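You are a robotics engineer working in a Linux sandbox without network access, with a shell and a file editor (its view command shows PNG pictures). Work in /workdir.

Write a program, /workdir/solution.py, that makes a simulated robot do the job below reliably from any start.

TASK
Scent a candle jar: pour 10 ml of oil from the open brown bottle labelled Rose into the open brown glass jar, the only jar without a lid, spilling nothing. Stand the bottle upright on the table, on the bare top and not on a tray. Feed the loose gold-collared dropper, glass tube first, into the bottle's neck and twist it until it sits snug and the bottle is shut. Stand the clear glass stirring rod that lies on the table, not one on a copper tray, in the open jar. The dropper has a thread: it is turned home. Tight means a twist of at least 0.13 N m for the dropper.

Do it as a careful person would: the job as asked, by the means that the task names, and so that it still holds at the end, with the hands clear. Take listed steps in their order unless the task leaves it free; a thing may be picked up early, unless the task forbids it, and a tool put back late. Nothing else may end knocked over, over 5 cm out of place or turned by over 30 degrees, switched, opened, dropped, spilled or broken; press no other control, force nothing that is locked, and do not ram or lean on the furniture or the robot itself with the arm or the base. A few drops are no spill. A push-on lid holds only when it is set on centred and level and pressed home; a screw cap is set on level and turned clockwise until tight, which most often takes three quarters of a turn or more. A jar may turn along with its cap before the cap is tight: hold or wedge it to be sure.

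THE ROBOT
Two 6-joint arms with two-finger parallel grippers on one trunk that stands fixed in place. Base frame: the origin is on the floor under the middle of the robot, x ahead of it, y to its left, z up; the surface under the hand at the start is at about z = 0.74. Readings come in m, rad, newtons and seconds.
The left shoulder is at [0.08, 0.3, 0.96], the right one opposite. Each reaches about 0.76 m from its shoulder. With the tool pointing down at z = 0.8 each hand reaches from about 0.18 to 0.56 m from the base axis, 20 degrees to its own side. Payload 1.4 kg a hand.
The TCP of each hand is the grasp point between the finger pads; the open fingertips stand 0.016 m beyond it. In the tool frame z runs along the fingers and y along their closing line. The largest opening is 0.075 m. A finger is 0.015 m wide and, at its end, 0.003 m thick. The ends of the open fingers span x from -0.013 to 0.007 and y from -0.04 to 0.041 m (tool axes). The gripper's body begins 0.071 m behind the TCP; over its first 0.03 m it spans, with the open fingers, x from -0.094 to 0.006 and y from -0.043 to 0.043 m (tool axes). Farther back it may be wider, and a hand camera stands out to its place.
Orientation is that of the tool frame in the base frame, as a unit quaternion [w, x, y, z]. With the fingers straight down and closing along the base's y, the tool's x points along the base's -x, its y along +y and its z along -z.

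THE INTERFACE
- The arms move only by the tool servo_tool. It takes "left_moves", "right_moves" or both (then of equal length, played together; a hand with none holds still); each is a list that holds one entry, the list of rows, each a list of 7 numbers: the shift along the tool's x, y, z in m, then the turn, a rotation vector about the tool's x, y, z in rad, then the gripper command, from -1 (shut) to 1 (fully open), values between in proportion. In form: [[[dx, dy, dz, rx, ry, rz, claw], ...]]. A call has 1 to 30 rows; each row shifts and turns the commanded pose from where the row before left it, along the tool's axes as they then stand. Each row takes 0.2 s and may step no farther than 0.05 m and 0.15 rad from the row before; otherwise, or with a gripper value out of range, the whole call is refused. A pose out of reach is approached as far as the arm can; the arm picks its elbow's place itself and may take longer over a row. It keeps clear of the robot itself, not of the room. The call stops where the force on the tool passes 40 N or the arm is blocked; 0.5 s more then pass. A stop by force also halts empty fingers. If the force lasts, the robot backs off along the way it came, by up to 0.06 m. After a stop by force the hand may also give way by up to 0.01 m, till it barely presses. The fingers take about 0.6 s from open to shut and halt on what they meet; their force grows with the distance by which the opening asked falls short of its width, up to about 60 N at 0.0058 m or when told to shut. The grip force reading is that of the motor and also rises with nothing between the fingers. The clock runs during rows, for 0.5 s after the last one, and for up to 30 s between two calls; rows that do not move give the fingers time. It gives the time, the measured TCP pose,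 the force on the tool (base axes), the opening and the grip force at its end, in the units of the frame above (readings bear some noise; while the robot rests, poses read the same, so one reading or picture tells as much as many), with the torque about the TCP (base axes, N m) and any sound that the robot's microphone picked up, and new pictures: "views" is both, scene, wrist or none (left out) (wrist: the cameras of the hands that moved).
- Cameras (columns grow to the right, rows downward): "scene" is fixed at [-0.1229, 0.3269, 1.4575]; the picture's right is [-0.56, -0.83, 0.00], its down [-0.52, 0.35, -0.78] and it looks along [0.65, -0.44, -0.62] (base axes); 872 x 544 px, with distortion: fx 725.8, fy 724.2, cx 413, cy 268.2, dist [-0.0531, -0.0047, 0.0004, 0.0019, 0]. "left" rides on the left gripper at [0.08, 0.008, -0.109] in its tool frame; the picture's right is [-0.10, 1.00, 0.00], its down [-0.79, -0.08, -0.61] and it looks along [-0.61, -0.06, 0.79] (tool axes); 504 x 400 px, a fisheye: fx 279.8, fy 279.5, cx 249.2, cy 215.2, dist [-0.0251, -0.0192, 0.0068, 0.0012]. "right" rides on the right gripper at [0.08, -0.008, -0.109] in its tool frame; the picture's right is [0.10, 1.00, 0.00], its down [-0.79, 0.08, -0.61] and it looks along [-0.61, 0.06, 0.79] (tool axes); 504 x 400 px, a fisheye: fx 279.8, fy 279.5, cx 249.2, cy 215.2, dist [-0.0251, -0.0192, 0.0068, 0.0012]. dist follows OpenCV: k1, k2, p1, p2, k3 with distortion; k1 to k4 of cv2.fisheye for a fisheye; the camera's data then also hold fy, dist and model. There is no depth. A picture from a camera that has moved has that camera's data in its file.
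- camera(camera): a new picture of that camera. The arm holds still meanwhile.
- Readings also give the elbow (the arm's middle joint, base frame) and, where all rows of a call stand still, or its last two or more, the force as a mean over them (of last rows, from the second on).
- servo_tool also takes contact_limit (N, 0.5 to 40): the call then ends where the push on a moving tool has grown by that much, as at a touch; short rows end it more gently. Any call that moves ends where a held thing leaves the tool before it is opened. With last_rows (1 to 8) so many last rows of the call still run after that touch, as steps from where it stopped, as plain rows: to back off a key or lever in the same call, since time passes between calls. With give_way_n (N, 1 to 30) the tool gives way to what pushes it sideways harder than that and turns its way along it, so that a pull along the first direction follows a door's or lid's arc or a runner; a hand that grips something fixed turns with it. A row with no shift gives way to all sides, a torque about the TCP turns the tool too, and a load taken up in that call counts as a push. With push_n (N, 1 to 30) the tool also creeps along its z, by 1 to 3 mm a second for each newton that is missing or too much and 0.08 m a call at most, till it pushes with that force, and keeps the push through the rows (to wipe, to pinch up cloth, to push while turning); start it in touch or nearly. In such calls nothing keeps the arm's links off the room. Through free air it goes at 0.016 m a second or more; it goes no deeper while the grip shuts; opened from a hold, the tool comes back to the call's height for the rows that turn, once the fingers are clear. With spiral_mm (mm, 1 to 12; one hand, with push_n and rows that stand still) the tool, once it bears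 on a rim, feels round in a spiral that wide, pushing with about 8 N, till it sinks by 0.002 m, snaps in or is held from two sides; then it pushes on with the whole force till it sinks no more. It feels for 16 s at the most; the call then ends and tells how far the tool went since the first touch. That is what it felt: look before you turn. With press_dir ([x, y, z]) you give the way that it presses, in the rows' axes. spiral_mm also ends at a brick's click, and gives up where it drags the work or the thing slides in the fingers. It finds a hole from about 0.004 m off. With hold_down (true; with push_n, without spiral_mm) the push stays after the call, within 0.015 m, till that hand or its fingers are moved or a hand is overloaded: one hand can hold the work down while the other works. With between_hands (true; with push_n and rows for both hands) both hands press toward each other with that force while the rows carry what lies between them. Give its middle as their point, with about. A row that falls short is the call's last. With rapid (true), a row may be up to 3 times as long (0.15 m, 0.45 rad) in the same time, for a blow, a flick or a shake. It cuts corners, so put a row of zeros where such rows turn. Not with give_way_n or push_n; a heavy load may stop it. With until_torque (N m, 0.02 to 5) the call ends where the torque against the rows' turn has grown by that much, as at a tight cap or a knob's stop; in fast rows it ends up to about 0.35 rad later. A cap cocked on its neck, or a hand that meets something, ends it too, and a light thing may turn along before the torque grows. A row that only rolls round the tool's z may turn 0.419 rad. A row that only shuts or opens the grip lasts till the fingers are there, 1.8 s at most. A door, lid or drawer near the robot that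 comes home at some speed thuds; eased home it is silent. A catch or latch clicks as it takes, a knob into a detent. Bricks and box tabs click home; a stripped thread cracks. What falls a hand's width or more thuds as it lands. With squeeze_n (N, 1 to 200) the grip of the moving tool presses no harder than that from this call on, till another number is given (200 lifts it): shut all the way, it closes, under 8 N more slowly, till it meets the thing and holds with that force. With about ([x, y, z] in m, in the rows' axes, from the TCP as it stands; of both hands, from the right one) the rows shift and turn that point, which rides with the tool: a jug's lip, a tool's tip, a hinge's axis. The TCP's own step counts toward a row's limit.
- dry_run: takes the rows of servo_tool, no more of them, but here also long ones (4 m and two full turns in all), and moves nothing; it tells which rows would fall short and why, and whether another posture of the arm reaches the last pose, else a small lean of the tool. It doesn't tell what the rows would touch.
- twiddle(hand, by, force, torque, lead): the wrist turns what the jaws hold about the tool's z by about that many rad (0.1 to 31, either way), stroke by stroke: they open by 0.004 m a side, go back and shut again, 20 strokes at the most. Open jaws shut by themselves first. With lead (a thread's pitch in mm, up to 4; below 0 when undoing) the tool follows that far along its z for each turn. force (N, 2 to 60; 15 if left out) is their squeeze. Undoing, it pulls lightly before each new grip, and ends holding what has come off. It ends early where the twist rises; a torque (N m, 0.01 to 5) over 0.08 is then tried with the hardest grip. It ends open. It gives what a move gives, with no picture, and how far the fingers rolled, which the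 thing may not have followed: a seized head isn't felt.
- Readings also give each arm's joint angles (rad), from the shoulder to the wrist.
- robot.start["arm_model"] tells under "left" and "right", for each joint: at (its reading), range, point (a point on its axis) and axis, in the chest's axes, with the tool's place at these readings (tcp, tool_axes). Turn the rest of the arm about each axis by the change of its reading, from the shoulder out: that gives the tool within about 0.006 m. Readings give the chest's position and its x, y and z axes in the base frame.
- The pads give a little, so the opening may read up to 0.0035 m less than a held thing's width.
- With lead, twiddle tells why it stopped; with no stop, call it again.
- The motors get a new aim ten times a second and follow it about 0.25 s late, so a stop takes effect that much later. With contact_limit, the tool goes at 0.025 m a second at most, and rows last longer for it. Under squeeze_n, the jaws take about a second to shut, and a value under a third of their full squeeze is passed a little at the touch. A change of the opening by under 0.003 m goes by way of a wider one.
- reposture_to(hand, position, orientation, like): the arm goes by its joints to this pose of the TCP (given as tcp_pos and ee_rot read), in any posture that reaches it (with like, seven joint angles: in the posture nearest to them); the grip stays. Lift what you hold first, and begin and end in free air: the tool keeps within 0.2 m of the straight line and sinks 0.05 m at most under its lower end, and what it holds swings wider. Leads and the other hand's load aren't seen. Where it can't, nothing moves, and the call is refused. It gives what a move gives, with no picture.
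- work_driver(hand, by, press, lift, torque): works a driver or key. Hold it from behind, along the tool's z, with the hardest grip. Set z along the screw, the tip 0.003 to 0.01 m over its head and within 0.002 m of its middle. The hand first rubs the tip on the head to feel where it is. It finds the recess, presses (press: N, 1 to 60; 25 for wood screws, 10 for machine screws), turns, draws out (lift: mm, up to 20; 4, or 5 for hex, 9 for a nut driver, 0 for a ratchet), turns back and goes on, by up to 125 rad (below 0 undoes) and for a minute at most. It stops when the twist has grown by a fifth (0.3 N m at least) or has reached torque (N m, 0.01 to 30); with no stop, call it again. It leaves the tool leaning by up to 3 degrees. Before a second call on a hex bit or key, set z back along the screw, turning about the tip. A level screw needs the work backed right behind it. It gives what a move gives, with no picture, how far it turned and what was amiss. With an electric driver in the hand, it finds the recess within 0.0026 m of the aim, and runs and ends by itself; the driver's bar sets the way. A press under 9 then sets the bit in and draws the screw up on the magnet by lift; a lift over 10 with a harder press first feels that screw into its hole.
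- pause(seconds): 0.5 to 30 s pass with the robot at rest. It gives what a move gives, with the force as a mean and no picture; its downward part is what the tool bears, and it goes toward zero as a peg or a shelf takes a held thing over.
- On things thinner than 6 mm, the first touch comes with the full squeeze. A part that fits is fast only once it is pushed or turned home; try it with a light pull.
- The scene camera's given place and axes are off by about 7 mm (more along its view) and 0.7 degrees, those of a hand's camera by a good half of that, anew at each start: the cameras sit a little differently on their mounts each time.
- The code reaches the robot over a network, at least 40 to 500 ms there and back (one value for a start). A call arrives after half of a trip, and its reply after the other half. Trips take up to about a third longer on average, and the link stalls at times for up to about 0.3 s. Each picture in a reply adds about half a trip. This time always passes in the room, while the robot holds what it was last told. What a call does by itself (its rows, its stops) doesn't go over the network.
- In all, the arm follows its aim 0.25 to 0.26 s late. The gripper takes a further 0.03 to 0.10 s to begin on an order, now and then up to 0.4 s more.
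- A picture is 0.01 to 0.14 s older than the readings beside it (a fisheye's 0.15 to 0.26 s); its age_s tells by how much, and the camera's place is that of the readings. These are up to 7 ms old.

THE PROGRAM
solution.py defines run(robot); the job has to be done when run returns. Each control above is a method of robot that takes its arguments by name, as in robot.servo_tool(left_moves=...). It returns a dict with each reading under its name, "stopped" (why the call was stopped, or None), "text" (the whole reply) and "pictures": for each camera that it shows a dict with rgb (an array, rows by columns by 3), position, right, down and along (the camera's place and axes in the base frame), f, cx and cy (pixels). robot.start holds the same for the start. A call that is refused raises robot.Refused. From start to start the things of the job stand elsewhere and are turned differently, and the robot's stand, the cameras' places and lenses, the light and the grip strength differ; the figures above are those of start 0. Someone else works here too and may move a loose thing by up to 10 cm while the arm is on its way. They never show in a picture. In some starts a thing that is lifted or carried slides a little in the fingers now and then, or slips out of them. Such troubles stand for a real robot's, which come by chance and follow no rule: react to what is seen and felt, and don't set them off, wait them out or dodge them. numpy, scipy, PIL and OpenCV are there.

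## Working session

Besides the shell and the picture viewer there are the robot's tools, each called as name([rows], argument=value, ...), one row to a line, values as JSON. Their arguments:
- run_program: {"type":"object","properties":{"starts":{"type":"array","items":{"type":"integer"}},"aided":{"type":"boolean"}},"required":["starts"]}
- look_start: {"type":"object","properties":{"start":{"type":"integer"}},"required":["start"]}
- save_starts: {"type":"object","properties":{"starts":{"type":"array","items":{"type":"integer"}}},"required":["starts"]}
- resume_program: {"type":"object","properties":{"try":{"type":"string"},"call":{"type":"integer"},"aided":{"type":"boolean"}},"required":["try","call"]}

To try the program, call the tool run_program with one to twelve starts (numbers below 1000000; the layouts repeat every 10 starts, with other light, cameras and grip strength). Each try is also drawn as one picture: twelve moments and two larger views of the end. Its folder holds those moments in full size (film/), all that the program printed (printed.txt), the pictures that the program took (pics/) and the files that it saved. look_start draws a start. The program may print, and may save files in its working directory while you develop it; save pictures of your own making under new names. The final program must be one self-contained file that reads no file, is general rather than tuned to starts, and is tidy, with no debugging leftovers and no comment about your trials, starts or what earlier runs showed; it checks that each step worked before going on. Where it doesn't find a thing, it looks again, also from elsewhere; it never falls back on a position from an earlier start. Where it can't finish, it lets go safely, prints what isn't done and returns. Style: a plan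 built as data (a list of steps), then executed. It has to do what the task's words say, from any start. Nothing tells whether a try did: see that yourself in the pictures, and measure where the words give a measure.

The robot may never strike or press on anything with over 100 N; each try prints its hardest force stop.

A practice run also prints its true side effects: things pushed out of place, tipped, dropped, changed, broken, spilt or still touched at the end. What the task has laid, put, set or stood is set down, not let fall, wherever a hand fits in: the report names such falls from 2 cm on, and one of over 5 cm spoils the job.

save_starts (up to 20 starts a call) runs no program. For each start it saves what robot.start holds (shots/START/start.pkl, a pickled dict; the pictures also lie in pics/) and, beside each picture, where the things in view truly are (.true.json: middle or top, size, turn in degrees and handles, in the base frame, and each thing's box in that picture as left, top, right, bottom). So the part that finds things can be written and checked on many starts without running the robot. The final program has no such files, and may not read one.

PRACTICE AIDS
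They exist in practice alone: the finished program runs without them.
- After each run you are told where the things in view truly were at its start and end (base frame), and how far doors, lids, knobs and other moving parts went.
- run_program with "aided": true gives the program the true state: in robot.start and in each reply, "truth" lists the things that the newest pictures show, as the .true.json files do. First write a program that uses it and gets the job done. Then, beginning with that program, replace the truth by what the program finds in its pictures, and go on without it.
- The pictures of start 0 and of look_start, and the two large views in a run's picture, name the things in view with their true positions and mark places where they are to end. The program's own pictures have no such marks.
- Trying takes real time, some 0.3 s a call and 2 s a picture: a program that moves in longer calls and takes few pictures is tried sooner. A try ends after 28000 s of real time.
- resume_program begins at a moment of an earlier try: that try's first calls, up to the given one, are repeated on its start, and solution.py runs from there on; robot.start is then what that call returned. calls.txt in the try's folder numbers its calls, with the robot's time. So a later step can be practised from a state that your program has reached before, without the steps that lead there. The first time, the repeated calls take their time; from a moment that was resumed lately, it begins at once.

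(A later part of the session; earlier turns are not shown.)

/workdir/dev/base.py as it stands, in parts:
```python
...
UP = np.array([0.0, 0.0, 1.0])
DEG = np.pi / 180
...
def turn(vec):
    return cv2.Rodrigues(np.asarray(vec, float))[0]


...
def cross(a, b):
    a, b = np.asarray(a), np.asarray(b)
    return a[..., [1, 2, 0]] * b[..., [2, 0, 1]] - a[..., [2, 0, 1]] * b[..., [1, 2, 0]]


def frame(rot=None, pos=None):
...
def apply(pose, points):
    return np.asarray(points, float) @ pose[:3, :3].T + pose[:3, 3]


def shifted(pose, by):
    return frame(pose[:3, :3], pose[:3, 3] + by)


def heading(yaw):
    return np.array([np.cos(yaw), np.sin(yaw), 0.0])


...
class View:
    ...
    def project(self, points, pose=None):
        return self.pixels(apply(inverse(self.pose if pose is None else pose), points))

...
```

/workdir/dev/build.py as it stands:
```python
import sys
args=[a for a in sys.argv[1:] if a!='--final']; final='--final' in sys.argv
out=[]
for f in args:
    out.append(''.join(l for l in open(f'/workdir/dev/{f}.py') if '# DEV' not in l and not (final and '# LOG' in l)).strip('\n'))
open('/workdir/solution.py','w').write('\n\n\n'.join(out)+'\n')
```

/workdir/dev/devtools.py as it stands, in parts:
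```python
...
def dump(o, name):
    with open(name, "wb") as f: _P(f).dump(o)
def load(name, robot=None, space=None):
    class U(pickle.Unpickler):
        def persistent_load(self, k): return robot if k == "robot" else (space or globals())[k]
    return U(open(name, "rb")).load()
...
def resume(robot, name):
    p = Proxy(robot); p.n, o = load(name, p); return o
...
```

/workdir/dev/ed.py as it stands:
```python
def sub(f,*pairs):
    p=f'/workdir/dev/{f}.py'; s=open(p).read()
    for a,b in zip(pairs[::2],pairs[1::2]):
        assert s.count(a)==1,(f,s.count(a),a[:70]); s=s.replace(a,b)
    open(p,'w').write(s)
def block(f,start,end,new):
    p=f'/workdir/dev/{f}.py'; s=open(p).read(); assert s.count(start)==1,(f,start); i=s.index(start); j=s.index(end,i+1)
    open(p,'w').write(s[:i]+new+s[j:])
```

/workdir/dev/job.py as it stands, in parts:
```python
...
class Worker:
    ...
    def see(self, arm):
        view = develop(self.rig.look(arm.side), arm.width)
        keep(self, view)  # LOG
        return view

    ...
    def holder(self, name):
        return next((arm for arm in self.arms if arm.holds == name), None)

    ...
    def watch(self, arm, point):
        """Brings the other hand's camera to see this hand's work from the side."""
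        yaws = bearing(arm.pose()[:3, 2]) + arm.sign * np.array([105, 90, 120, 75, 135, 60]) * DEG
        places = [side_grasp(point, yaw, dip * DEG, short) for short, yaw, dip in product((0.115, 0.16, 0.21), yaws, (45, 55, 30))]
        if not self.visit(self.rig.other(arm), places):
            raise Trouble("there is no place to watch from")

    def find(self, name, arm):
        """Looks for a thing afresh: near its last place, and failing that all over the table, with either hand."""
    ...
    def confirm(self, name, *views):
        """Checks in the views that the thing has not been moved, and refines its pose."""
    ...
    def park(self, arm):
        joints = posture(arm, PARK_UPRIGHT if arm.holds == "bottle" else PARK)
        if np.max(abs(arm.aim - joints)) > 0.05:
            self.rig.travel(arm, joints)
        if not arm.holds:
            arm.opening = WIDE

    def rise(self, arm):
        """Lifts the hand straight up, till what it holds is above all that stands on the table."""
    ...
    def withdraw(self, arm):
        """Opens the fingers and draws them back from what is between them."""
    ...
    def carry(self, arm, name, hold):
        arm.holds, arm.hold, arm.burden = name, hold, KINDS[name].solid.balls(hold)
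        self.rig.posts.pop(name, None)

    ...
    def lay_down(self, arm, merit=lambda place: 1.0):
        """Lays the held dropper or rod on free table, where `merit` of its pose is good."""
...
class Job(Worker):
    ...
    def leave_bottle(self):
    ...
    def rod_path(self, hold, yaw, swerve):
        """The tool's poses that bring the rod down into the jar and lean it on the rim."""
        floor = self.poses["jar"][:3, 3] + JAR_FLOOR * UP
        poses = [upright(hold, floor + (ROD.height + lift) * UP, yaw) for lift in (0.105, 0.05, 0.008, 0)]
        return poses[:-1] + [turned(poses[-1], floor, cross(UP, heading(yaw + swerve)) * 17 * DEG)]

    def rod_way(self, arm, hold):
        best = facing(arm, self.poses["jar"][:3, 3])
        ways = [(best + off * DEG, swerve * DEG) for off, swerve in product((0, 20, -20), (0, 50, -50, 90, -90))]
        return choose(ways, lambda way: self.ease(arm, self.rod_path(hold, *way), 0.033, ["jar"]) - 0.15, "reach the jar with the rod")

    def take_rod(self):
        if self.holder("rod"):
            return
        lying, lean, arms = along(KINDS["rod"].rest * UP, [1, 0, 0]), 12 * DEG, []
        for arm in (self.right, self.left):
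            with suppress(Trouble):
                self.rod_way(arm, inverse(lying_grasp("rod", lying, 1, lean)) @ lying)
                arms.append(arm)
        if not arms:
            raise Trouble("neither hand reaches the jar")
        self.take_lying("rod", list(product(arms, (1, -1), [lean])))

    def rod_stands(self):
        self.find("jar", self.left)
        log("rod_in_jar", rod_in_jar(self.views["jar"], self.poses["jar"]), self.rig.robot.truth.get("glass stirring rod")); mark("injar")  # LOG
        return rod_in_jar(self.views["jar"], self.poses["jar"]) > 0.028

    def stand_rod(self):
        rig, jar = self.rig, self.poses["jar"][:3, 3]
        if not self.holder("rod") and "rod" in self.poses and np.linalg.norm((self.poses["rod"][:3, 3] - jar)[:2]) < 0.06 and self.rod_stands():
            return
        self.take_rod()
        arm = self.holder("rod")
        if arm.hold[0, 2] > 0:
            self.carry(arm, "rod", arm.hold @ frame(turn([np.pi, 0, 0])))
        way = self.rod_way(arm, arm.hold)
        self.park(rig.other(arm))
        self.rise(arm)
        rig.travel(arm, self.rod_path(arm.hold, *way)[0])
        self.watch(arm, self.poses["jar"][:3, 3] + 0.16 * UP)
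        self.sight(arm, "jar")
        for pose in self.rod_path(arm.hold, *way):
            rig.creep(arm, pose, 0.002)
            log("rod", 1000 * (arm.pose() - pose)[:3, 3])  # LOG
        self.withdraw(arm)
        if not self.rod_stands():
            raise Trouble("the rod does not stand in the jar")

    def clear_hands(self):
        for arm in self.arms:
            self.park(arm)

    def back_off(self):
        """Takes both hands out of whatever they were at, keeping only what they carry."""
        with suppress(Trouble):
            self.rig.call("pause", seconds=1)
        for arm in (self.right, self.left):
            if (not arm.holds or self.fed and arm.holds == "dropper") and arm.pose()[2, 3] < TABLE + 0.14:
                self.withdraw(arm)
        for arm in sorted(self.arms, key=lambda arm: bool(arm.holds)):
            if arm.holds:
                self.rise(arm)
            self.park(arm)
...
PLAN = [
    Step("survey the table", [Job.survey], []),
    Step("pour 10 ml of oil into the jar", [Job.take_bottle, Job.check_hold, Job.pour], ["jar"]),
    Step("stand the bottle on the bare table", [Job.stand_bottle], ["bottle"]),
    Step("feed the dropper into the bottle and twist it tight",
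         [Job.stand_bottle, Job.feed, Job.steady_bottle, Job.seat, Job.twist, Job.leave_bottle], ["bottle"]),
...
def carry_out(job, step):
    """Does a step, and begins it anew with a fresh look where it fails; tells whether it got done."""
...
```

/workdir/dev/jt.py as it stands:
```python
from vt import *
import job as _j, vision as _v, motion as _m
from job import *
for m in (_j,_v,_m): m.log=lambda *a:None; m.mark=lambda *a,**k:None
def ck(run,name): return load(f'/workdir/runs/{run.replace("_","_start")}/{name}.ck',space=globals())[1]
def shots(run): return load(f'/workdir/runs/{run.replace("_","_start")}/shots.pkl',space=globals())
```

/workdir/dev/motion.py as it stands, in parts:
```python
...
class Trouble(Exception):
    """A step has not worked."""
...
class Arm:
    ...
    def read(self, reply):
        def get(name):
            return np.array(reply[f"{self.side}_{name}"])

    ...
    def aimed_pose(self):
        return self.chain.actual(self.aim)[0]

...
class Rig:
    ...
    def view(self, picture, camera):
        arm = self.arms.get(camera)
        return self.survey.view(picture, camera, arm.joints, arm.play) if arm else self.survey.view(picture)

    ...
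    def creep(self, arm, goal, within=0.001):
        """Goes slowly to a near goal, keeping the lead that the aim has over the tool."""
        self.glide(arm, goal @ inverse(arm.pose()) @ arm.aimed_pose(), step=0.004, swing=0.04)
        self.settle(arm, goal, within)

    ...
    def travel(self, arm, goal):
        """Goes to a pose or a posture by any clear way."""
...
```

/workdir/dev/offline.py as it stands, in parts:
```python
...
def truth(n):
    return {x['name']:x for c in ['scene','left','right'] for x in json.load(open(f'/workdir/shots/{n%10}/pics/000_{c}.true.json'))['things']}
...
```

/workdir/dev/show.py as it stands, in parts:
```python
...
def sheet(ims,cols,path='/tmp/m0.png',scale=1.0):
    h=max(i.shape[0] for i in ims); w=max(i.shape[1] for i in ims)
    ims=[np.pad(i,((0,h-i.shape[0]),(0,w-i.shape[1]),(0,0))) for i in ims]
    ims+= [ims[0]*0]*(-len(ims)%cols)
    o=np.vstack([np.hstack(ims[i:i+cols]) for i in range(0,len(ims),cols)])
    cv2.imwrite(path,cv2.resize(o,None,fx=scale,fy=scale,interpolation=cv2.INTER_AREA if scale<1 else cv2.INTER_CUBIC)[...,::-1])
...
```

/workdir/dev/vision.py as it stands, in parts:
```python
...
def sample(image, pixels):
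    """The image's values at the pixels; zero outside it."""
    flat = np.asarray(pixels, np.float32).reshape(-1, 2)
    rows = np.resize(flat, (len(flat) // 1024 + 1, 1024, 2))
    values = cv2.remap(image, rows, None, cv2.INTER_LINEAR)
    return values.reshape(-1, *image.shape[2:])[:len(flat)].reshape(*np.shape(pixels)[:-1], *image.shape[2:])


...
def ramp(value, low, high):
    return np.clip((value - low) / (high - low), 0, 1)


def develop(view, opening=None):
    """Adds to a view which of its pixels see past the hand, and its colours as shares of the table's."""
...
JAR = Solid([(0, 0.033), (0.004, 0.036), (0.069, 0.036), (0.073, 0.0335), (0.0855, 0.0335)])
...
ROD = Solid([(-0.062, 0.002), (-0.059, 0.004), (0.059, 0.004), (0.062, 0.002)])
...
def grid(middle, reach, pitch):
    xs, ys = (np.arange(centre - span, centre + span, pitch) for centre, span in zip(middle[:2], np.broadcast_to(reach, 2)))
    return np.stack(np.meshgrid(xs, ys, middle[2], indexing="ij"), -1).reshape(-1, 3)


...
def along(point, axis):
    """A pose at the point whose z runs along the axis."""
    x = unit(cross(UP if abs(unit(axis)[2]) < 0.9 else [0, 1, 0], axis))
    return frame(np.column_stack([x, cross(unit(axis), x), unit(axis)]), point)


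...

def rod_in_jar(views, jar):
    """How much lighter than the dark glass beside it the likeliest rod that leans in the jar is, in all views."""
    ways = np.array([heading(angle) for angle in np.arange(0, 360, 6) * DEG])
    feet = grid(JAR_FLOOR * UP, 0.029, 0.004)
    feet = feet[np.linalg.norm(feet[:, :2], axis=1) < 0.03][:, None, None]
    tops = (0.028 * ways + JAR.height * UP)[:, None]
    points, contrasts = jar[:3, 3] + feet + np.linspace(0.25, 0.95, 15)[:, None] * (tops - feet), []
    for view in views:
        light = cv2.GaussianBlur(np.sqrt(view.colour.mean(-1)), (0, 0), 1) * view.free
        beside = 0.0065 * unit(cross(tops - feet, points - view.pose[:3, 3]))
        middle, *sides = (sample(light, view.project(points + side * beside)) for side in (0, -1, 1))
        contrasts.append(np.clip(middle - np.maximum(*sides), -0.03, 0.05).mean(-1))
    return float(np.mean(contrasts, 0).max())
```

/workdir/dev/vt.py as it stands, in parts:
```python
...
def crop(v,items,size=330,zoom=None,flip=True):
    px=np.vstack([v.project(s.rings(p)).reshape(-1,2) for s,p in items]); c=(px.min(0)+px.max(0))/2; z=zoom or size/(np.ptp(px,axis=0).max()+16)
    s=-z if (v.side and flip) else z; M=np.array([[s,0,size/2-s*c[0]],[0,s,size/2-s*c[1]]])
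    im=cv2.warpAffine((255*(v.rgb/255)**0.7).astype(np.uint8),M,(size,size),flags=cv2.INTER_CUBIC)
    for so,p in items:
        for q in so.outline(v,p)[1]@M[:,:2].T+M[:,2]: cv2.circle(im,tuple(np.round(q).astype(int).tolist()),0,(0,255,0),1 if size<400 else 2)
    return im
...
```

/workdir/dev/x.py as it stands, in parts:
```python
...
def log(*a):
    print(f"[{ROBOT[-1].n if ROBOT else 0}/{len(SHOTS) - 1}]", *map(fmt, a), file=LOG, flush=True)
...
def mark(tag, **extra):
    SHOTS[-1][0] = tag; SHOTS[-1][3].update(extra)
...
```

```bash
cd /workdir; for d in runs/04[3-6]_start*; do echo $d $(grep -h "picked rod\|regard rod\|rod_in_jar" $d/log.txt | sed -e "s/'name': 'glass stirring rod', //; s/'size': \[[^]]*\], //" | tr '\n' ' '); done
```

```text
runs/043_start11
runs/044_start11 [346/39] picked rod 0.007 [47.3 0.4 20.2] [-2.6 0.2 -0.5] [353/41] regard rod 0.7162 [16.6 -0.3 7.7] [ 0.4 0.3 -2.1] [374/43] rod_in_jar 0.04606 {'centre': [0.568, 0.195, 0.808], 'yaw': -179.0, 'tilt': 75, 'foot_top_z': [0.747, 0.869]}
runs/044_start15 [335/41] picked rod 0.0071 [44.5 0.1 21.7] [-1.14 -0.663 -0.757] [342/43] regard rod 0.7381 [ 0.16 0.056 -1.134] [-0.235 -0.04 1.074] [365/45] rod_in_jar 0.04011 {'centre': [0.564, 0.106, 0.808], 'yaw': 43.0, 'tilt': 73, 'foot_top_z': [0.747, 0.868]}
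runs/044_start18 [281/33] picked rod 0.0069 [45.4 0.1 20.3] [-0.239 -0.955 0.071] [344/47] picked rod 0.0069 [47.3 -0.5 21.1] [ 0.182 -0.649 -0.587] [351/49] regard rod 0.6224 [-5.4 0.8 -2.3] [ 0.021 -1.051 -0.093] [377/51] rod_in_jar 0.04111 {'centre': [0.569, 0.058, 0.807], 'yaw': -144.0, 'tilt': 73, 'foot_top_z': [0.747, 0.868]}
runs/044_start19 [313/35] picked rod 0.007 [44.2 0.4 20.3] [-0.747 0.048 -0.344] [320/37] regard rod 0.6246 [ 4.4 -0. 10. ] [ 2.2 0.6 -7.2] [342/39] rod_in_jar 0.0443 {'centre': [0.563, 0.106, 0.807], 'yaw': -136.0, 'tilt': 73, 'foot_top_z': [0.747, 0.868]}
runs/044_start2 [326/37] picked rod 0.0068 [44.5 -0.3 21.5] [ 0.479 -1.458 -0.277] [333/39] regard rod 0.6358 [0.5 0.5 2.6] [ 0.09 -0.603 -0.438] [352/41] rod_in_jar 0.04837 {'centre': [0.617, 0.192, 0.807], 'yaw': 168.0, 'tilt': 73, 'foot_top_z': [0.747, 0.868]}
runs/044_start20 [342/40] picked rod 0.007 [43.8 -0.5 22.2] [-0.103 -0.175 0.473] [349/42] regard rod 0.6508 [ 0.472 0.075 -0.832] [-0.094 -0.789 0.409] [370/44] rod_in_jar 0.0399 {'centre': [0.564, 0.108, 0.808], 'yaw': -141.0, 'tilt': 73, 'foot_top_z': [0.747, 0.868]}
runs/044_start21
runs/044_start22 [345/39] picked rod 0.007 [45.8 -0.1 20. ] [-1.419 -0.453 -1.158] [352/41] regard rod 0.6722 [0.4 0.5 3.1] [ 0.6 -0.2 -3.1] [378/43] rod_in_jar 0.04636 {'centre': [0.617, 0.19, 0.808], 'yaw': 169.0, 'tilt': 73, 'foot_top_z': [0.747, 0.868]}
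runs/044_start23 [305/35] picked rod 0.007 [46.4 0.4 20.5] [ 0.982 -0.565 -0.104] [314/37] regard rod 0.5908 [ 3.5 -0.1 2. ] [ 0.4 -0.2 -1.9] [332/39] rod_in_jar 0.03952 {'centre': [0.613, 0.056, 0.807], 'yaw': -146.0, 'tilt': 72, 'foot_top_z': [0.747, 0.868]}
runs/044_start24 [329/42] picked rod 0.007 [44.6 -0.2 21.3] [-0.213 0.056 0.214] [336/44] regard rod 0.6818 [6.1 0. 1.2] [-0.4 -0.2 1.5] [353/46] rod_in_jar 0.04028 {'centre': [0.563, 0.107, 0.807], 'yaw': -136.0, 'tilt': 72, 'foot_top_z': [0.747, 0.868]}
runs/045_start19
runs/046_start21 [325/37] picked rod 0.007 [39.3 -0.3 19.8] [-0.653 -1.276 -0.665] [332/39] regard rod 0.7434 [0.3 0.5 3.5] [ 0.5 -0.2 -2.4] [358/41] rod_in_jar 0.04708 {'centre': [0.567, 0.197, 0.807], 'yaw': -172.0, 'tilt': 73, 'foot_top_z': [0.747, 0.868]}
runs/046_start25 [315/40] picked rod 0.007 [39.2 0.1 18.4] [-0.235 -0.271 -1.375] [322/42] regard rod 0.5051 [ 6.7 -0.1 1. ] [ 0.6 -0.4 -2.9] [342/44] rod_in_jar 0.04077 {'centre': [0.563, 0.107, 0.807], 'yaw': 42.0, 'tilt': 71, 'foot_top_z': [0.747, 0.867]}
runs/046_start26 [346/44] picked rod 0.0071 [40.4 0.1 19.1] [-0.018 -0.775 -0.678] [353/46] regard rod 0.6376 [ 0.109 0.713 -0.327] [-0.244 -0.057 1.068] [375/48] rod_in_jar 0.04183 {'centre': [0.564, 0.106, 0.807], 'yaw': -141.0, 'tilt': 73, 'foot_top_z': [0.747, 0.868]}
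runs/046_start27 [313/35] picked rod 0.007 [39.3 0.1 20.8] [1.033 0.321 0.346] [320/37] regard rod 0.6443 [1.7 0.1 0.3] [ 0.6 -0.5 -3.3] [341/39] rod_in_jar 0.03957 {'centre': [0.565, 0.109, 0.808], 'yaw': -140.0, 'tilt': 73, 'foot_top_z': [0.747, 0.868]}
runs/046_start28 [301/35] picked rod 0.007 [39.8 0.1 20.4] [ 3.1 -1.1 0.2] [308/37] regard rod 0.6556 [ 4.6 -0.2 0.6] [ 0.147 0.186 -0.745] [329/39] rod_in_jar 0.04074 {'centre': [0.564, 0.059, 0.807], 'yaw': -144.0, 'tilt': 73, 'foot_top_z': [0.747, 0.868]}
runs/046_start29 [300/35] picked rod 0.007 [38.3 0.2 19. ] [-0.164 -0.157 -0.228] [307/37] regard rod 0.6364 [11.7 -0.1 2.3] [ 0.6 -0.5 -2.9] [332/39] rod_in_jar 0.041 {'centre': [0.564, 0.108, 0.808], 'yaw': -137.0, 'tilt': 73, 'foot_top_z': [0.747, 0.868]}
runs/046_start30 [362/47] picked rod 0.007 [40.9 0.5 19.4] [ 0.554 -0.777 -1.026] [370/49] regard rod 0.4444 [18. 2. 2.5] [-0.2 -1. 2.5] [394/51] rod_in_jar 0.04045 {'centre': [0.578, 0.088, 0.81], 'yaw': -1.0, 'tilt': 116, 'foot_top_z': [0.752, 0.867]}
runs/046_start32 [350/45] picked rod 0.0069 [38.6 0.3 19. ] [-0.548 -0.459 -0.847] [357/47] regard rod 0.6254 [ 9.2 -0.1 4.1] [ 0.5 0.5 -2.5] [378/49] rod_in_jar 0.04808 {'centre': [0.617, 0.192, 0.808], 'yaw': 169.0, 'tilt': 74, 'foot_top_z': [0.747, 0.868]}
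runs/046_start33 [308/35] picked rod 0.007 [38.6 0.1 9.5] [ 0.776 -0.212 -0.936] [337/39] picked rod 0.007 [38.9 0.4 20.5] [-0.116 0.123 0.601] [344/41] regard rod 0.602 [16.1 -1.1 -1. ] [-0.9 0.8 5.8] [364/43] rod_in_jar 0.04074 {'centre': [0.617, 0.059, 0.809], 'yaw': 39.0, 'tilt': 79, 'foot_top_z': [0.747, 0.87]}
runs/046_start34 [381/51] picked rod 0.007 [38.6 -0.1 18.6] [ 0.075 -0.423 -0.702] [388/53] regard rod 0.6379 [5.9 0.7 1.9] [ 0.227 -0.581 -1.033] [412/55] rod_in_jar 0.0421 {'centre': [0.563, 0.107, 0.807], 'yaw': -140.0, 'tilt': 73, 'foot_top_z': [0.747, 0.868]}
```

```bash
cd /workdir/dev; cat > a33.py <<'EOF'
from jt import *
import pickle
out=[]
for d in sorted(glob.glob('/workdir/runs/04[0-9]_start*')+glob.glob('/workdir/runs/03[0-9]_start*')):
    try: S=load(d+'/shots.pkl',space=globals())
    except Exception as e: continue
    for k,(tag,v,t,e) in enumerate(S):
        if tag=='sight' and any(h[0]=='rod' for h in e['hold'].values()):
            out.append((d.split('/')[-1].replace('start',''),k,[S[k-1],S[k]]))
print(len(out),[(o[0],o[1]) for o in out])
dump(out,'/tmp/rodsight.pkl')
ims=[]
for r,k,ss in out[-20:]:
    for (tag,v,t,e),vp in zip(ss,ss[1][3]['vp']):
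        develop(v,e['width']); v.pose=vp
        h=[h for h in e['hold'].values() if h[0]=='rod'][0]
        ims.append(lab(crop(v,[(ROD,h[2]@h[1])],250,zoom=0.95),r))
sheet(ims,8)
EOF
OMP_NUM_THREADS=1 python3 a33.py
```

```text
19 [('044_11', 41), ('044_15', 43), ('044_18', 49), ('044_19', 37), ('044_2', 39), ('044_20', 42), ('044_22', 41), ('044_23', 37), ('044_24', 44), ('046_21', 39), ('046_25', 42), ('046_26', 46), ('046_27', 37), ('046_28', 37), ('046_29', 37), ('046_30', 49), ('046_32', 47), ('046_33', 41), ('046_34', 53)]
```

View /tmp/m0.png

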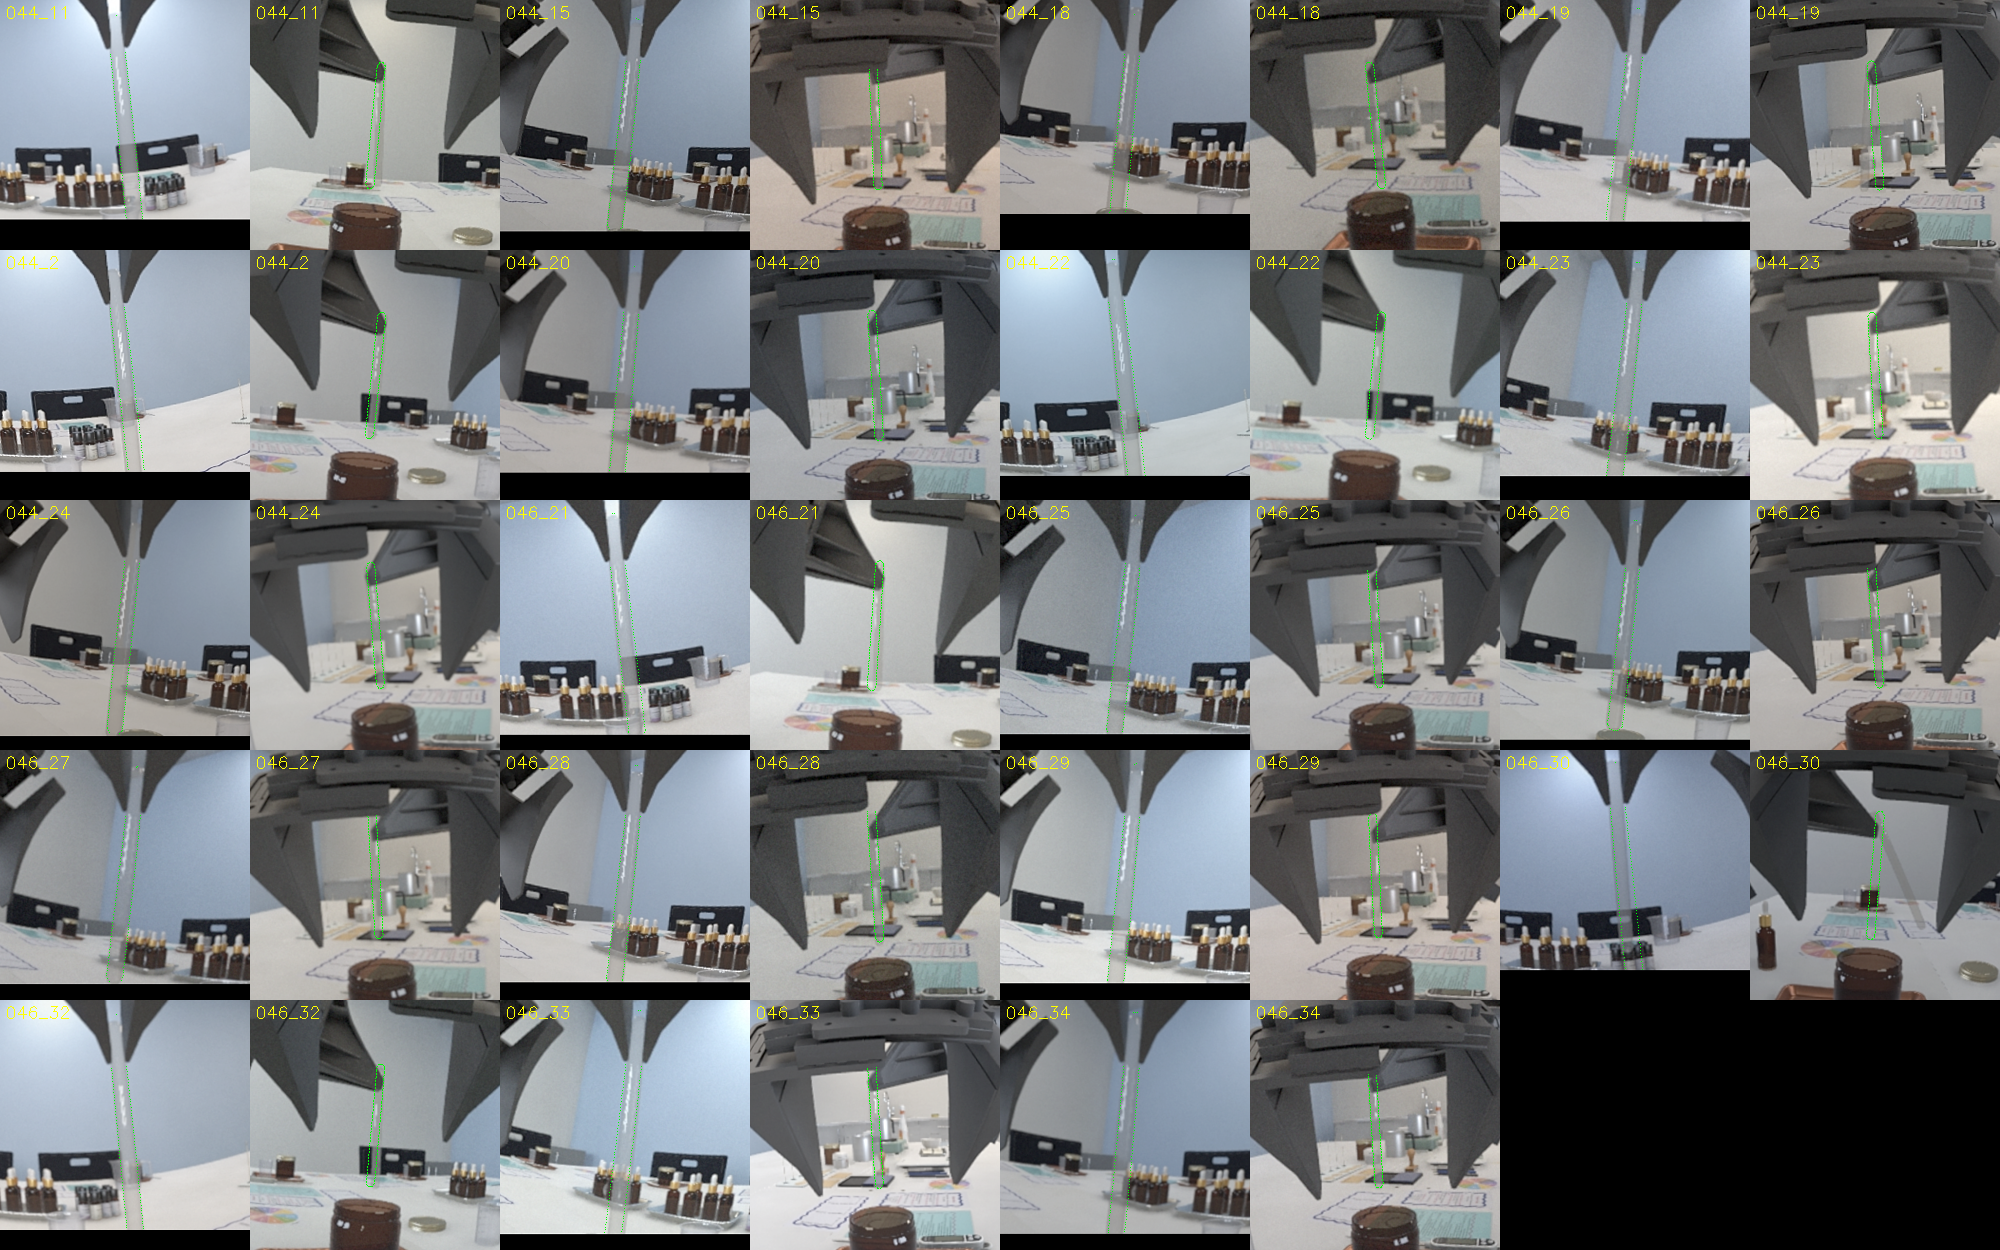

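```bash
cd /workdir/dev; cat > a34.py <<'EOF'
from jt import *
out=[]
for d in sorted(glob.glob('/workdir/runs/04[0-9]_start*')):
    try: S=load(d+'/shots.pkl',space=globals())
    except Exception as e: continue
    for k,(tag,v,t,e) in enumerate(S):
        if tag=='injar': out.append((d.split('/')[-1].replace('start',''),k,[S[k-1],S[k]]))
dump(out,'/tmp/injar.pkl')
ims=[]
for r,k,ss in out[-20:]:
    for (tag,v,t,e) in ss:
        develop(v,e['width']); v.free[:]=False
        ims.append(lab(crop(v,[(JAR,shifted(e['poses']['jar'],0.03*UP))],250,zoom=1.25),r))
sheet(ims,8)
EOF
OMP_NUM_THREADS=1 python3 a34.py; cat e7.py e10.py | head -60; cat ed.py
```

```text
def main(robot):
    _run(Proxy(robot))
def main(robot):
    J = restore(robot, "024_start11", "steady_bottle", 223, 29); rig, arm = J.rig, J.right
    rig.call("pause", seconds=0.5); arm.aim = arm.joints
    down = (-arm.aimed_pose()[2, :3] * 0.002).tolist()
    rig.send("servo_tool", right_moves=[[[*down, 0, 0, 0, -1]] * 6], contact_limit=0.5); arm.aim = arm.joints
    rig.send("reposture_to", hand="right", **arm.stance)
    J.withdraw(arm); J.park(arm)
def sub(f,*pairs):
    p=f'/workdir/dev/{f}.py'; s=open(p).read()
    for a,b in zip(pairs[::2],pairs[1::2]):
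        assert s.count(a)==1,(f,s.count(a),a[:70]); s=s.replace(a,b)
    open(p,'w').write(s)
def block(f,start,end,new):
    p=f'/workdir/dev/{f}.py'; s=open(p).read(); assert s.count(start)==1,(f,start); i=s.index(start); j=s.index(end,i+1)
    open(p,'w').write(s[:i]+new+s[j:])
```

View /tmp/m0.png

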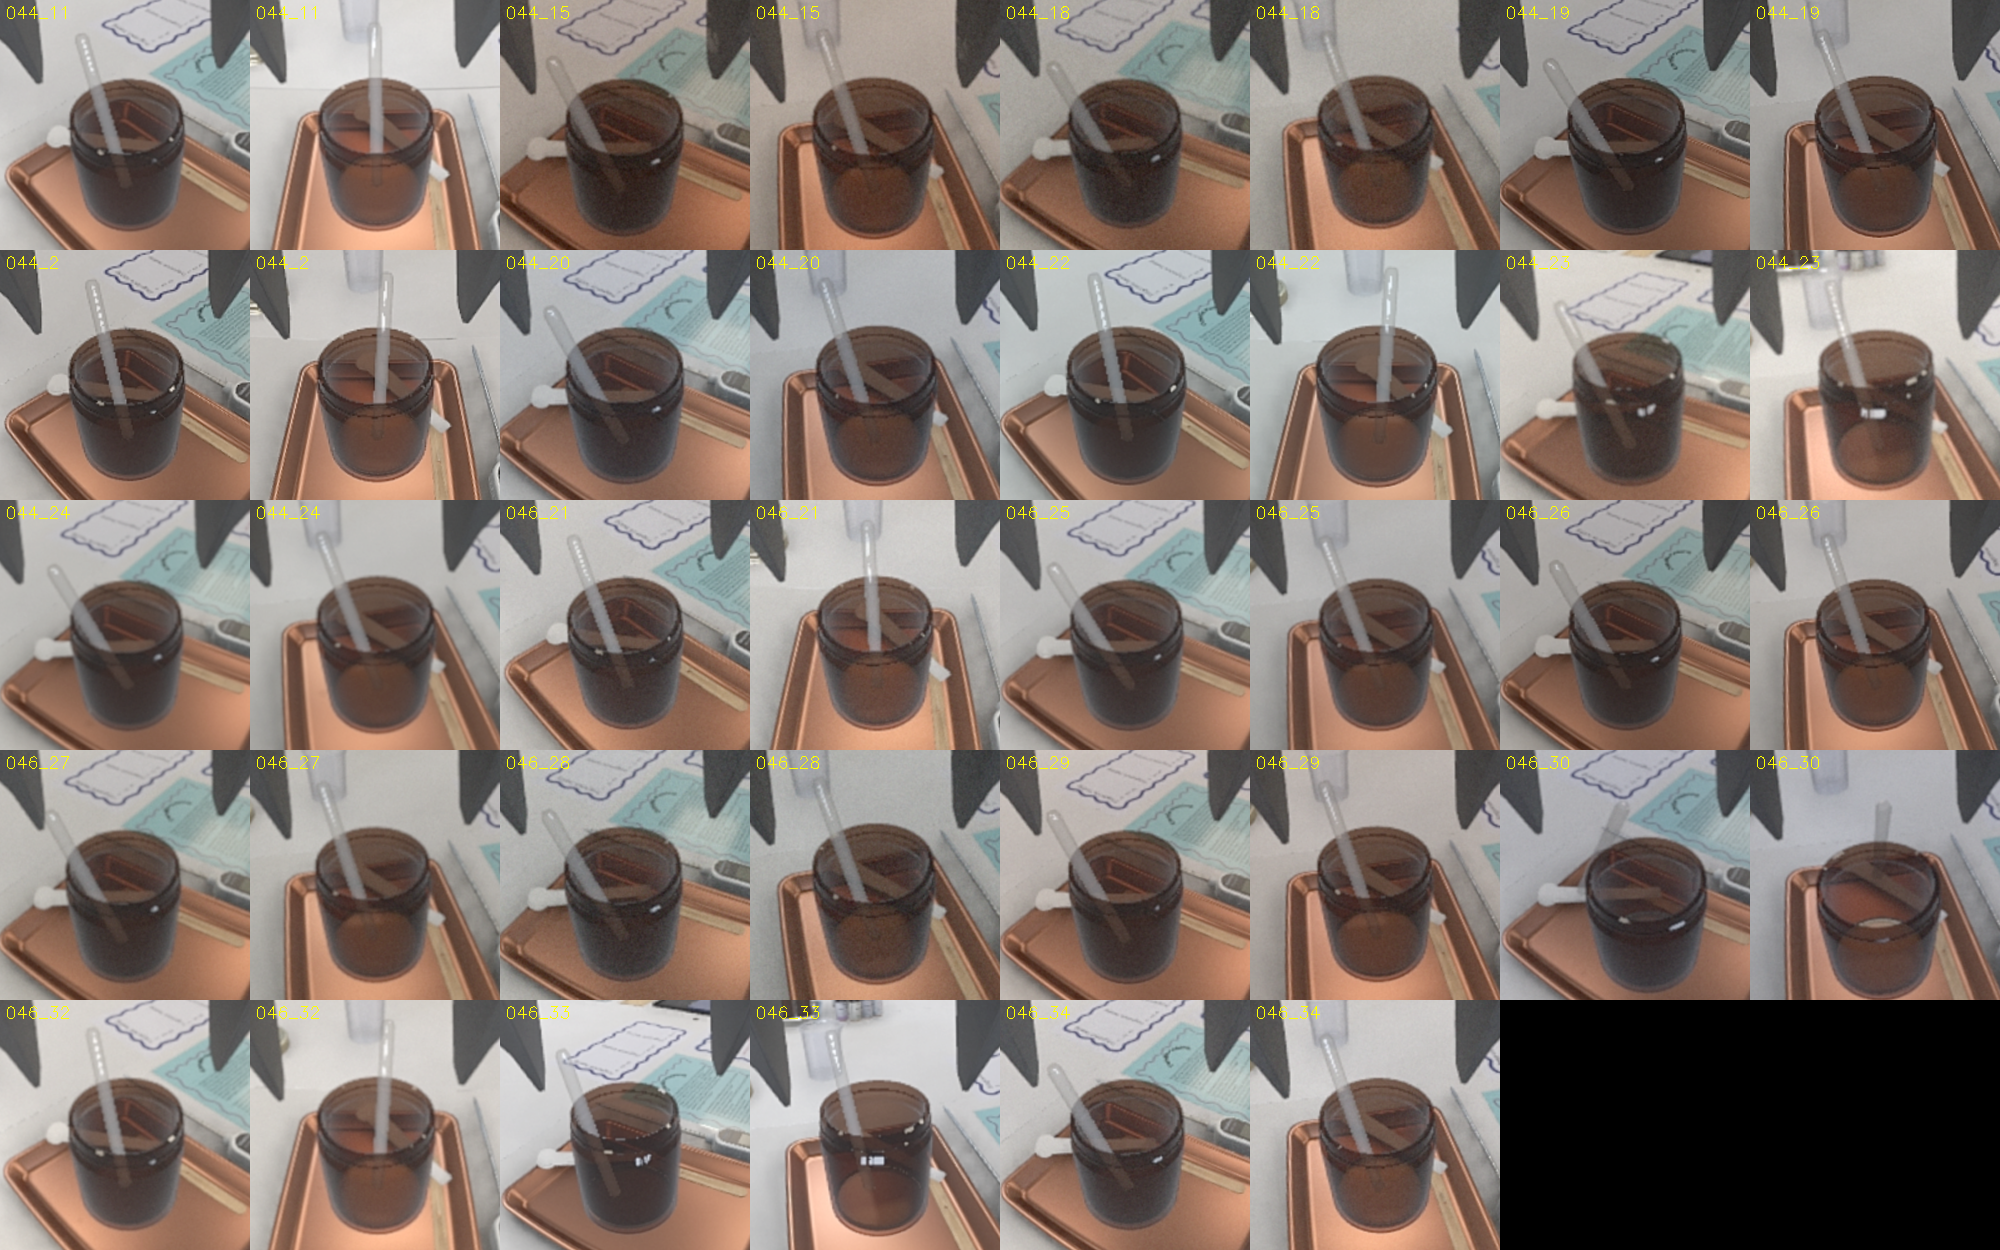

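```bash
cd /workdir/dev; cat > a35.py <<'EOF'
from jt import *
def pale(v,jar):
    mouth=grid(JAR.height*UP,0.03,0.001); mouth=apply(jar,mouth[np.hypot(*mouth.T[:2])<0.03])
    blue=cv2.morphologyEx(cv2.GaussianBlur(v.colour[...,2],(0,0),1),cv2.MORPH_OPEN,np.ones((5,5)))
    b=sample(blue,v.project(mouth))
    return np.percentile(b,95)-np.median(b), np.median(b)
for r,k,ss in load('/tmp/injar.pkl',space=globals()):
    print(r,[np.round(pale(develop(v,e['width']),ss[1][3]['poses']['jar'] if r!='046_30' else frame(None,[0.529,0.103,0.742])),3) for tag,v,t,e in ss],end='   no rod: ')
    S=shots(r)
    print([np.round(pale(develop(v,e['width']),S[2][3]['poses']['jar']),3) for tag,v,t,e in S[:2]])
EOF
OMP_NUM_THREADS=1 python3 a35.py
```

```text
044_11 [array([0.349, 0.217], dtype=float32), array([0.351, 0.255], dtype=float32)]   no rod: [array([0.055, 0.286], dtype=float32), array([0.028, 0.271], dtype=float32)]
044_15 [array([0.368, 0.185], dtype=float32), array([0.374, 0.225], dtype=float32)]   no rod: [array([0.115, 0.229], dtype=float32), array([0.053, 0.235], dtype=float32)]
044_18 [array([0.351, 0.182], dtype=float32), array([0.35 , 0.222], dtype=float32)]   no rod: [array([0.097, 0.229], dtype=float32), array([0.05 , 0.233], dtype=float32)]
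044_19 [array([0.383, 0.188], dtype=float32), array([0.38, 0.23], dtype=float32)]   no rod: [array([0.056, 0.231], dtype=float32), array([0.035, 0.249], dtype=float32)]
044_2 [array([0.373, 0.212], dtype=float32), array([0.373, 0.248], dtype=float32)]   no rod: [array([0.024, 0.243], dtype=float32), array([0.06 , 0.262], dtype=float32)]
044_20 [array([0.355, 0.207], dtype=float32), array([0.36 , 0.243], dtype=float32)]   no rod: [array([0.09 , 0.236], dtype=float32), array([0.032, 0.254], dtype=float32)]
044_22 [array([0.337, 0.214], dtype=float32), array([0.338, 0.255], dtype=float32)]   no rod: [array([0.027, 0.242], dtype=float32), array([0.054, 0.273], dtype=float32)]
044_23 [array([0.322, 0.226], dtype=float32), array([0.34 , 0.265], dtype=float32)]   no rod: [array([0.074, 0.247], dtype=float32), array([0.036, 0.263], dtype=float32)]
044_24 [array([0.36, 0.21], dtype=float32), array([0.363, 0.243], dtype=float32)]   no rod: [array([0.076, 0.25 ], dtype=float32), array([0.047, 0.265], dtype=float32)]
046_21 [array([0.394, 0.216], dtype=float32), array([0.396, 0.246], dtype=float32)]   no rod: [array([0.073, 0.26 ], dtype=float32), array([0.026, 0.27 ], dtype=float32)]
046_25 [array([0.38 , 0.208], dtype=float32), array([0.37 , 0.235], dtype=float32)]   no rod: [array([0.101, 0.236], dtype=float32), array([0.04 , 0.245], dtype=float32)]
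046_26 [array([0.351, 0.19 ], dtype=float32), array([0.339, 0.236], dtype=float32)]   no rod: [array([0.09 , 0.231], dtype=float32), array([0.035, 0.243], dtype=float32)]
046_27 [array([0.356, 0.203], dtype=float32), array([0.361, 0.238], dtype=float32)]   no rod: [array([0.097, 0.245], dtype=float32), array([0.039, 0.255], dtype=float32)]
046_28 [array([0.363, 0.2  ], dtype=float32), array([0.374, 0.228], dtype=float32)]   no rod: [array([0.1  , 0.242], dtype=float32), array([0.045, 0.243], dtype=float32)]
046_29 [array([0.354, 0.2  ], dtype=float32), array([0.352, 0.231], dtype=float32)]   no rod: [array([0.085, 0.237], dtype=float32), array([0.032, 0.248], dtype=float32)]
046_30 [array([0.106, 0.185], dtype=float32), array([0.104, 0.213], dtype=float32)]   no rod: [array([0.078, 0.235], dtype=float32), array([0.037, 0.25 ], dtype=float32)]
046_32 [array([0.358, 0.227], dtype=float32), array([0.357, 0.257], dtype=float32)]   no rod: [array([0.044, 0.242], dtype=float32), array([0.061, 0.26 ], dtype=float32)]
046_33 [array([0.324, 0.233], dtype=float32), array([0.347, 0.27 ], dtype=float32)]   no rod: [array([0.071, 0.249], dtype=float32), array([0.029, 0.275], dtype=float32)]
046_34 [array([0.362, 0.208], dtype=float32), array([0.345, 0.25 ], dtype=float32)]   no rod: [array([0.079, 0.249], dtype=float32), array([0.037, 0.257], dtype=float32)]
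```

```bash
cd /workdir/dev; cp job.py job_v6.py; cp vision.py vision_v6.py; cat > /tmp/p.py <<'EOF'
import sys; sys.path.insert(0,'/workdir/dev')
from ed import *
s=open('/workdir/dev/vision.py').read(); s=s[:s.index('def rod_in_jar')]+'''def rod_hold(view, empty, tool):
    """How the rod hangs from the fingers, by what differs from a picture without it; None where no rod shows."""
    change = cv2.GaussianBlur(np.log((view.colour + 0.1) / (empty.colour + 0.1)), (0, 0), 0.8) * view.free[..., None]
    ways = np.array([heading(angle)[[0, 2, 1]] for angle in np.arange(-50, 75, 0.5) * DEG])
    points = np.arange(0.002, 0.019, 0.001)[:, None, None, None] * UP + ways[:, None] * np.arange(0.02, 0.125, 0.001)[:, None]
    beside = 0.007 * cross(ways, [0, 1, 0])[:, None]
    middle, *sides = (sample(change, view.project(apply(tool, points + side * beside))) for side in (0, -1, 1))
    contrast = np.linalg.norm(middle - np.mean(sides, 0), axis=-1) - np.linalg.norm(sides[0] - sides[1], axis=-1)
    lengths = np.cumsum(ramp(contrast, 0, 0.1) - 0.3, -1)
    best = np.unravel_index(lengths.argmax(), lengths.shape)
    log("rod_hold", lengths.max(), best[0] + 2, best[1] / 2 - 50, best[2] + 20)  # LOG
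    return along(points[best] - ROD.height * ways[best[1]], -ways[best[1]]) if lengths.max() > 15 else None


def rod_in_jar(view, jar):
    """Tells whether a pale band crosses the jar's dark mouth."""
    mouth = grid(JAR.height * UP, 0.03, 0.001)
    blue = cv2.morphologyEx(cv2.GaussianBlur(view.colour[..., 2], (0, 0), 1), cv2.MORPH_OPEN, np.ones((5, 5)))
    blue = sample(blue, view.project(apply(jar, mouth[np.linalg.norm(mouth[:, :2], axis=1) < 0.03])))
    log("pale", np.percentile(blue, 95) - np.median(blue))  # LOG
    return np.percentile(blue, 95) - np.median(blue) > 0.2
'''
open('/workdir/dev/vision.py','w').write(s)
block('job','    def rod_stands','    def clear_hands','''    def rod_stands(self):
        jar = self.find("jar", self.left)
        log("rod_in_jar", self.rig.robot.truth.get("glass stirring rod")); mark("injar")  # LOG
        return any(rod_in_jar(view, jar) for view in self.views["jar"])

    def sight_rod(self, arm):
        """Measures the held rod from the side; it is too faint to tell from the room but by leaving the picture."""
        other, here = self.rig.other(arm), arm.aimed_pose()
        self.watch(arm, self.poses["jar"][:3, 3] + 0.16 * UP)
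        self.rig.travel(arm, here @ frame(None, -0.1 * UP))
        empty = self.see(other)
        self.confirm("jar", empty, self.see(arm))
        self.rig.travel(arm, here)
        hold = rod_hold(self.see(other), empty, arm.pose())
        mark("rodhold")  # LOG
        if hold is None:
            raise Trouble("the rod cannot be made out in the hand")
        log("rod was", np.arctan2(-arm.hold[2, 2], -arm.hold[0, 2]) / DEG, "tip moved", 1000 * (apply(hold, -0.062 * UP) - apply(arm.hold, -0.062 * UP)))  # LOG
        self.carry(arm, "rod", hold)

    def stand_rod(self):
        rig, jar = self.rig, self.poses["jar"][:3, 3]
        if not self.holder("rod") and "rod" in self.poses and np.linalg.norm((self.poses["rod"][:3, 3] - jar)[:2]) < 0.06 and self.rod_stands():
            return
        self.take_rod()
        arm = self.holder("rod")
        if arm.hold[0, 2] > 0:
            self.carry(arm, "rod", arm.hold @ frame(turn([np.pi, 0, 0])))
        self.park(rig.other(arm))
        self.rise(arm)
        rig.travel(arm, self.way_in(arm)[0])
        self.sight_rod(arm)
        for pose in self.way_in(arm):
            rig.creep(arm, pose, 0.002)
            log("rod", 1000 * (arm.pose() - pose)[:3, 3])  # LOG
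        self.withdraw(arm)
        if not self.rod_stands():
            raise Trouble("the rod does not stand in the jar")

''')
sub('job','''    def take_rod(self):
''','''    def way_in(self, arm):
        """The path of the held rod into the jar. A rod that sits too badly in the fingers is laid down."""
        try:
            return self.rod_path(arm.hold, *self.rod_way(arm, arm.hold))
        except Trouble:
            self.park(self.rig.other(arm))
            self.lay_down(arm)
            raise

    def take_rod(self):
''')
EOF
python3 /tmp/p.py; cat devtools.py | head -70; cat > e12.py <<'EOF'
def main(robot):
    J = resume(robot, "/workdir/runs/046_start30/leave_bottle.ck")
    for step in PLAN[4:]: print(step.goal, carry_out(J, step))
EOF
python3 build.py base survey motion vision job devtools x e12; sed -n 343,348p ../runs/046_start30/calls.txt | cut -c1-150
```

```text
from job import *  # DEV
import pickle
np.set_printoptions(precision=4, suppress=True, linewidth=200)
class Proxy:
    def __init__(self, robot, n=0):
        self._r, self.n, self.start, self.Refused = robot, n, robot.start, robot.Refused
        self.truth = {}; self._t(robot.start)
    def _t(self, r):
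        for t in r.get("truth") or []: self.truth[t["name"]] = t
    def __getattr__(self, name):
        def f(**kw):
            try: r = getattr(self._r, name)(**kw)
            except self.Refused as e: log("   refused", name, str(e)[:200]); raise
            self.n += 1; self._t(r)
            if r.get("stopped"): log("   stopped", r["stopped"][:150])
            x = [l for l in r["text"].split("\n") if not l.startswith(("left_", "right_", "chest", "time_s", "stops so far", "stopped in", "taken", "left joints", "right joints"))]
            if [l for l in x if not l.startswith("stopped")] and name != "dry_run": log("   note", str(x)[:260])
            return r
        return f
class _P(pickle.Pickler):
    def persistent_id(self, o):
        if isinstance(o, Proxy): return "robot"
        if isinstance(o, type) and globals().get(o.__name__) is o and o is not Rotation: return o.__name__
def dump(o, name):
    with open(name, "wb") as f: _P(f).dump(o)
def load(name, robot=None, space=None):
    class U(pickle.Unpickler):
        def persistent_load(self, k): return robot if k == "robot" else (space or globals())[k]
    return U(open(name, "rb")).load()
def checkpoint(rig, o, name):
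    S = rig.survey; keep = S.plans, S.views, S.pairs
    if name != "survey": S.views, S.pairs = [], []
    S.plans = []; log("CHECKPOINT", name); dump((rig.robot.n, o), name + ".ck"); S.plans, S.views, S.pairs = keep
def resume(robot, name):
    p = Proxy(robot); p.n, o = load(name, p); return o
SHOTS = []
def shot(rig, cam, tag, tie=False):
    v = rig.look(cam, tie); SHOTS.append((tag, v, dict(rig.robot.truth), {s: a.pose() for s, a in rig.arms.items()})); return v
343 629.1 s servo_tool
344 630.4 s pause
345 630.5 s camera
346 634.1 s servo_tool
347 638.0 s servo_tool
348 639.2 s pause
```

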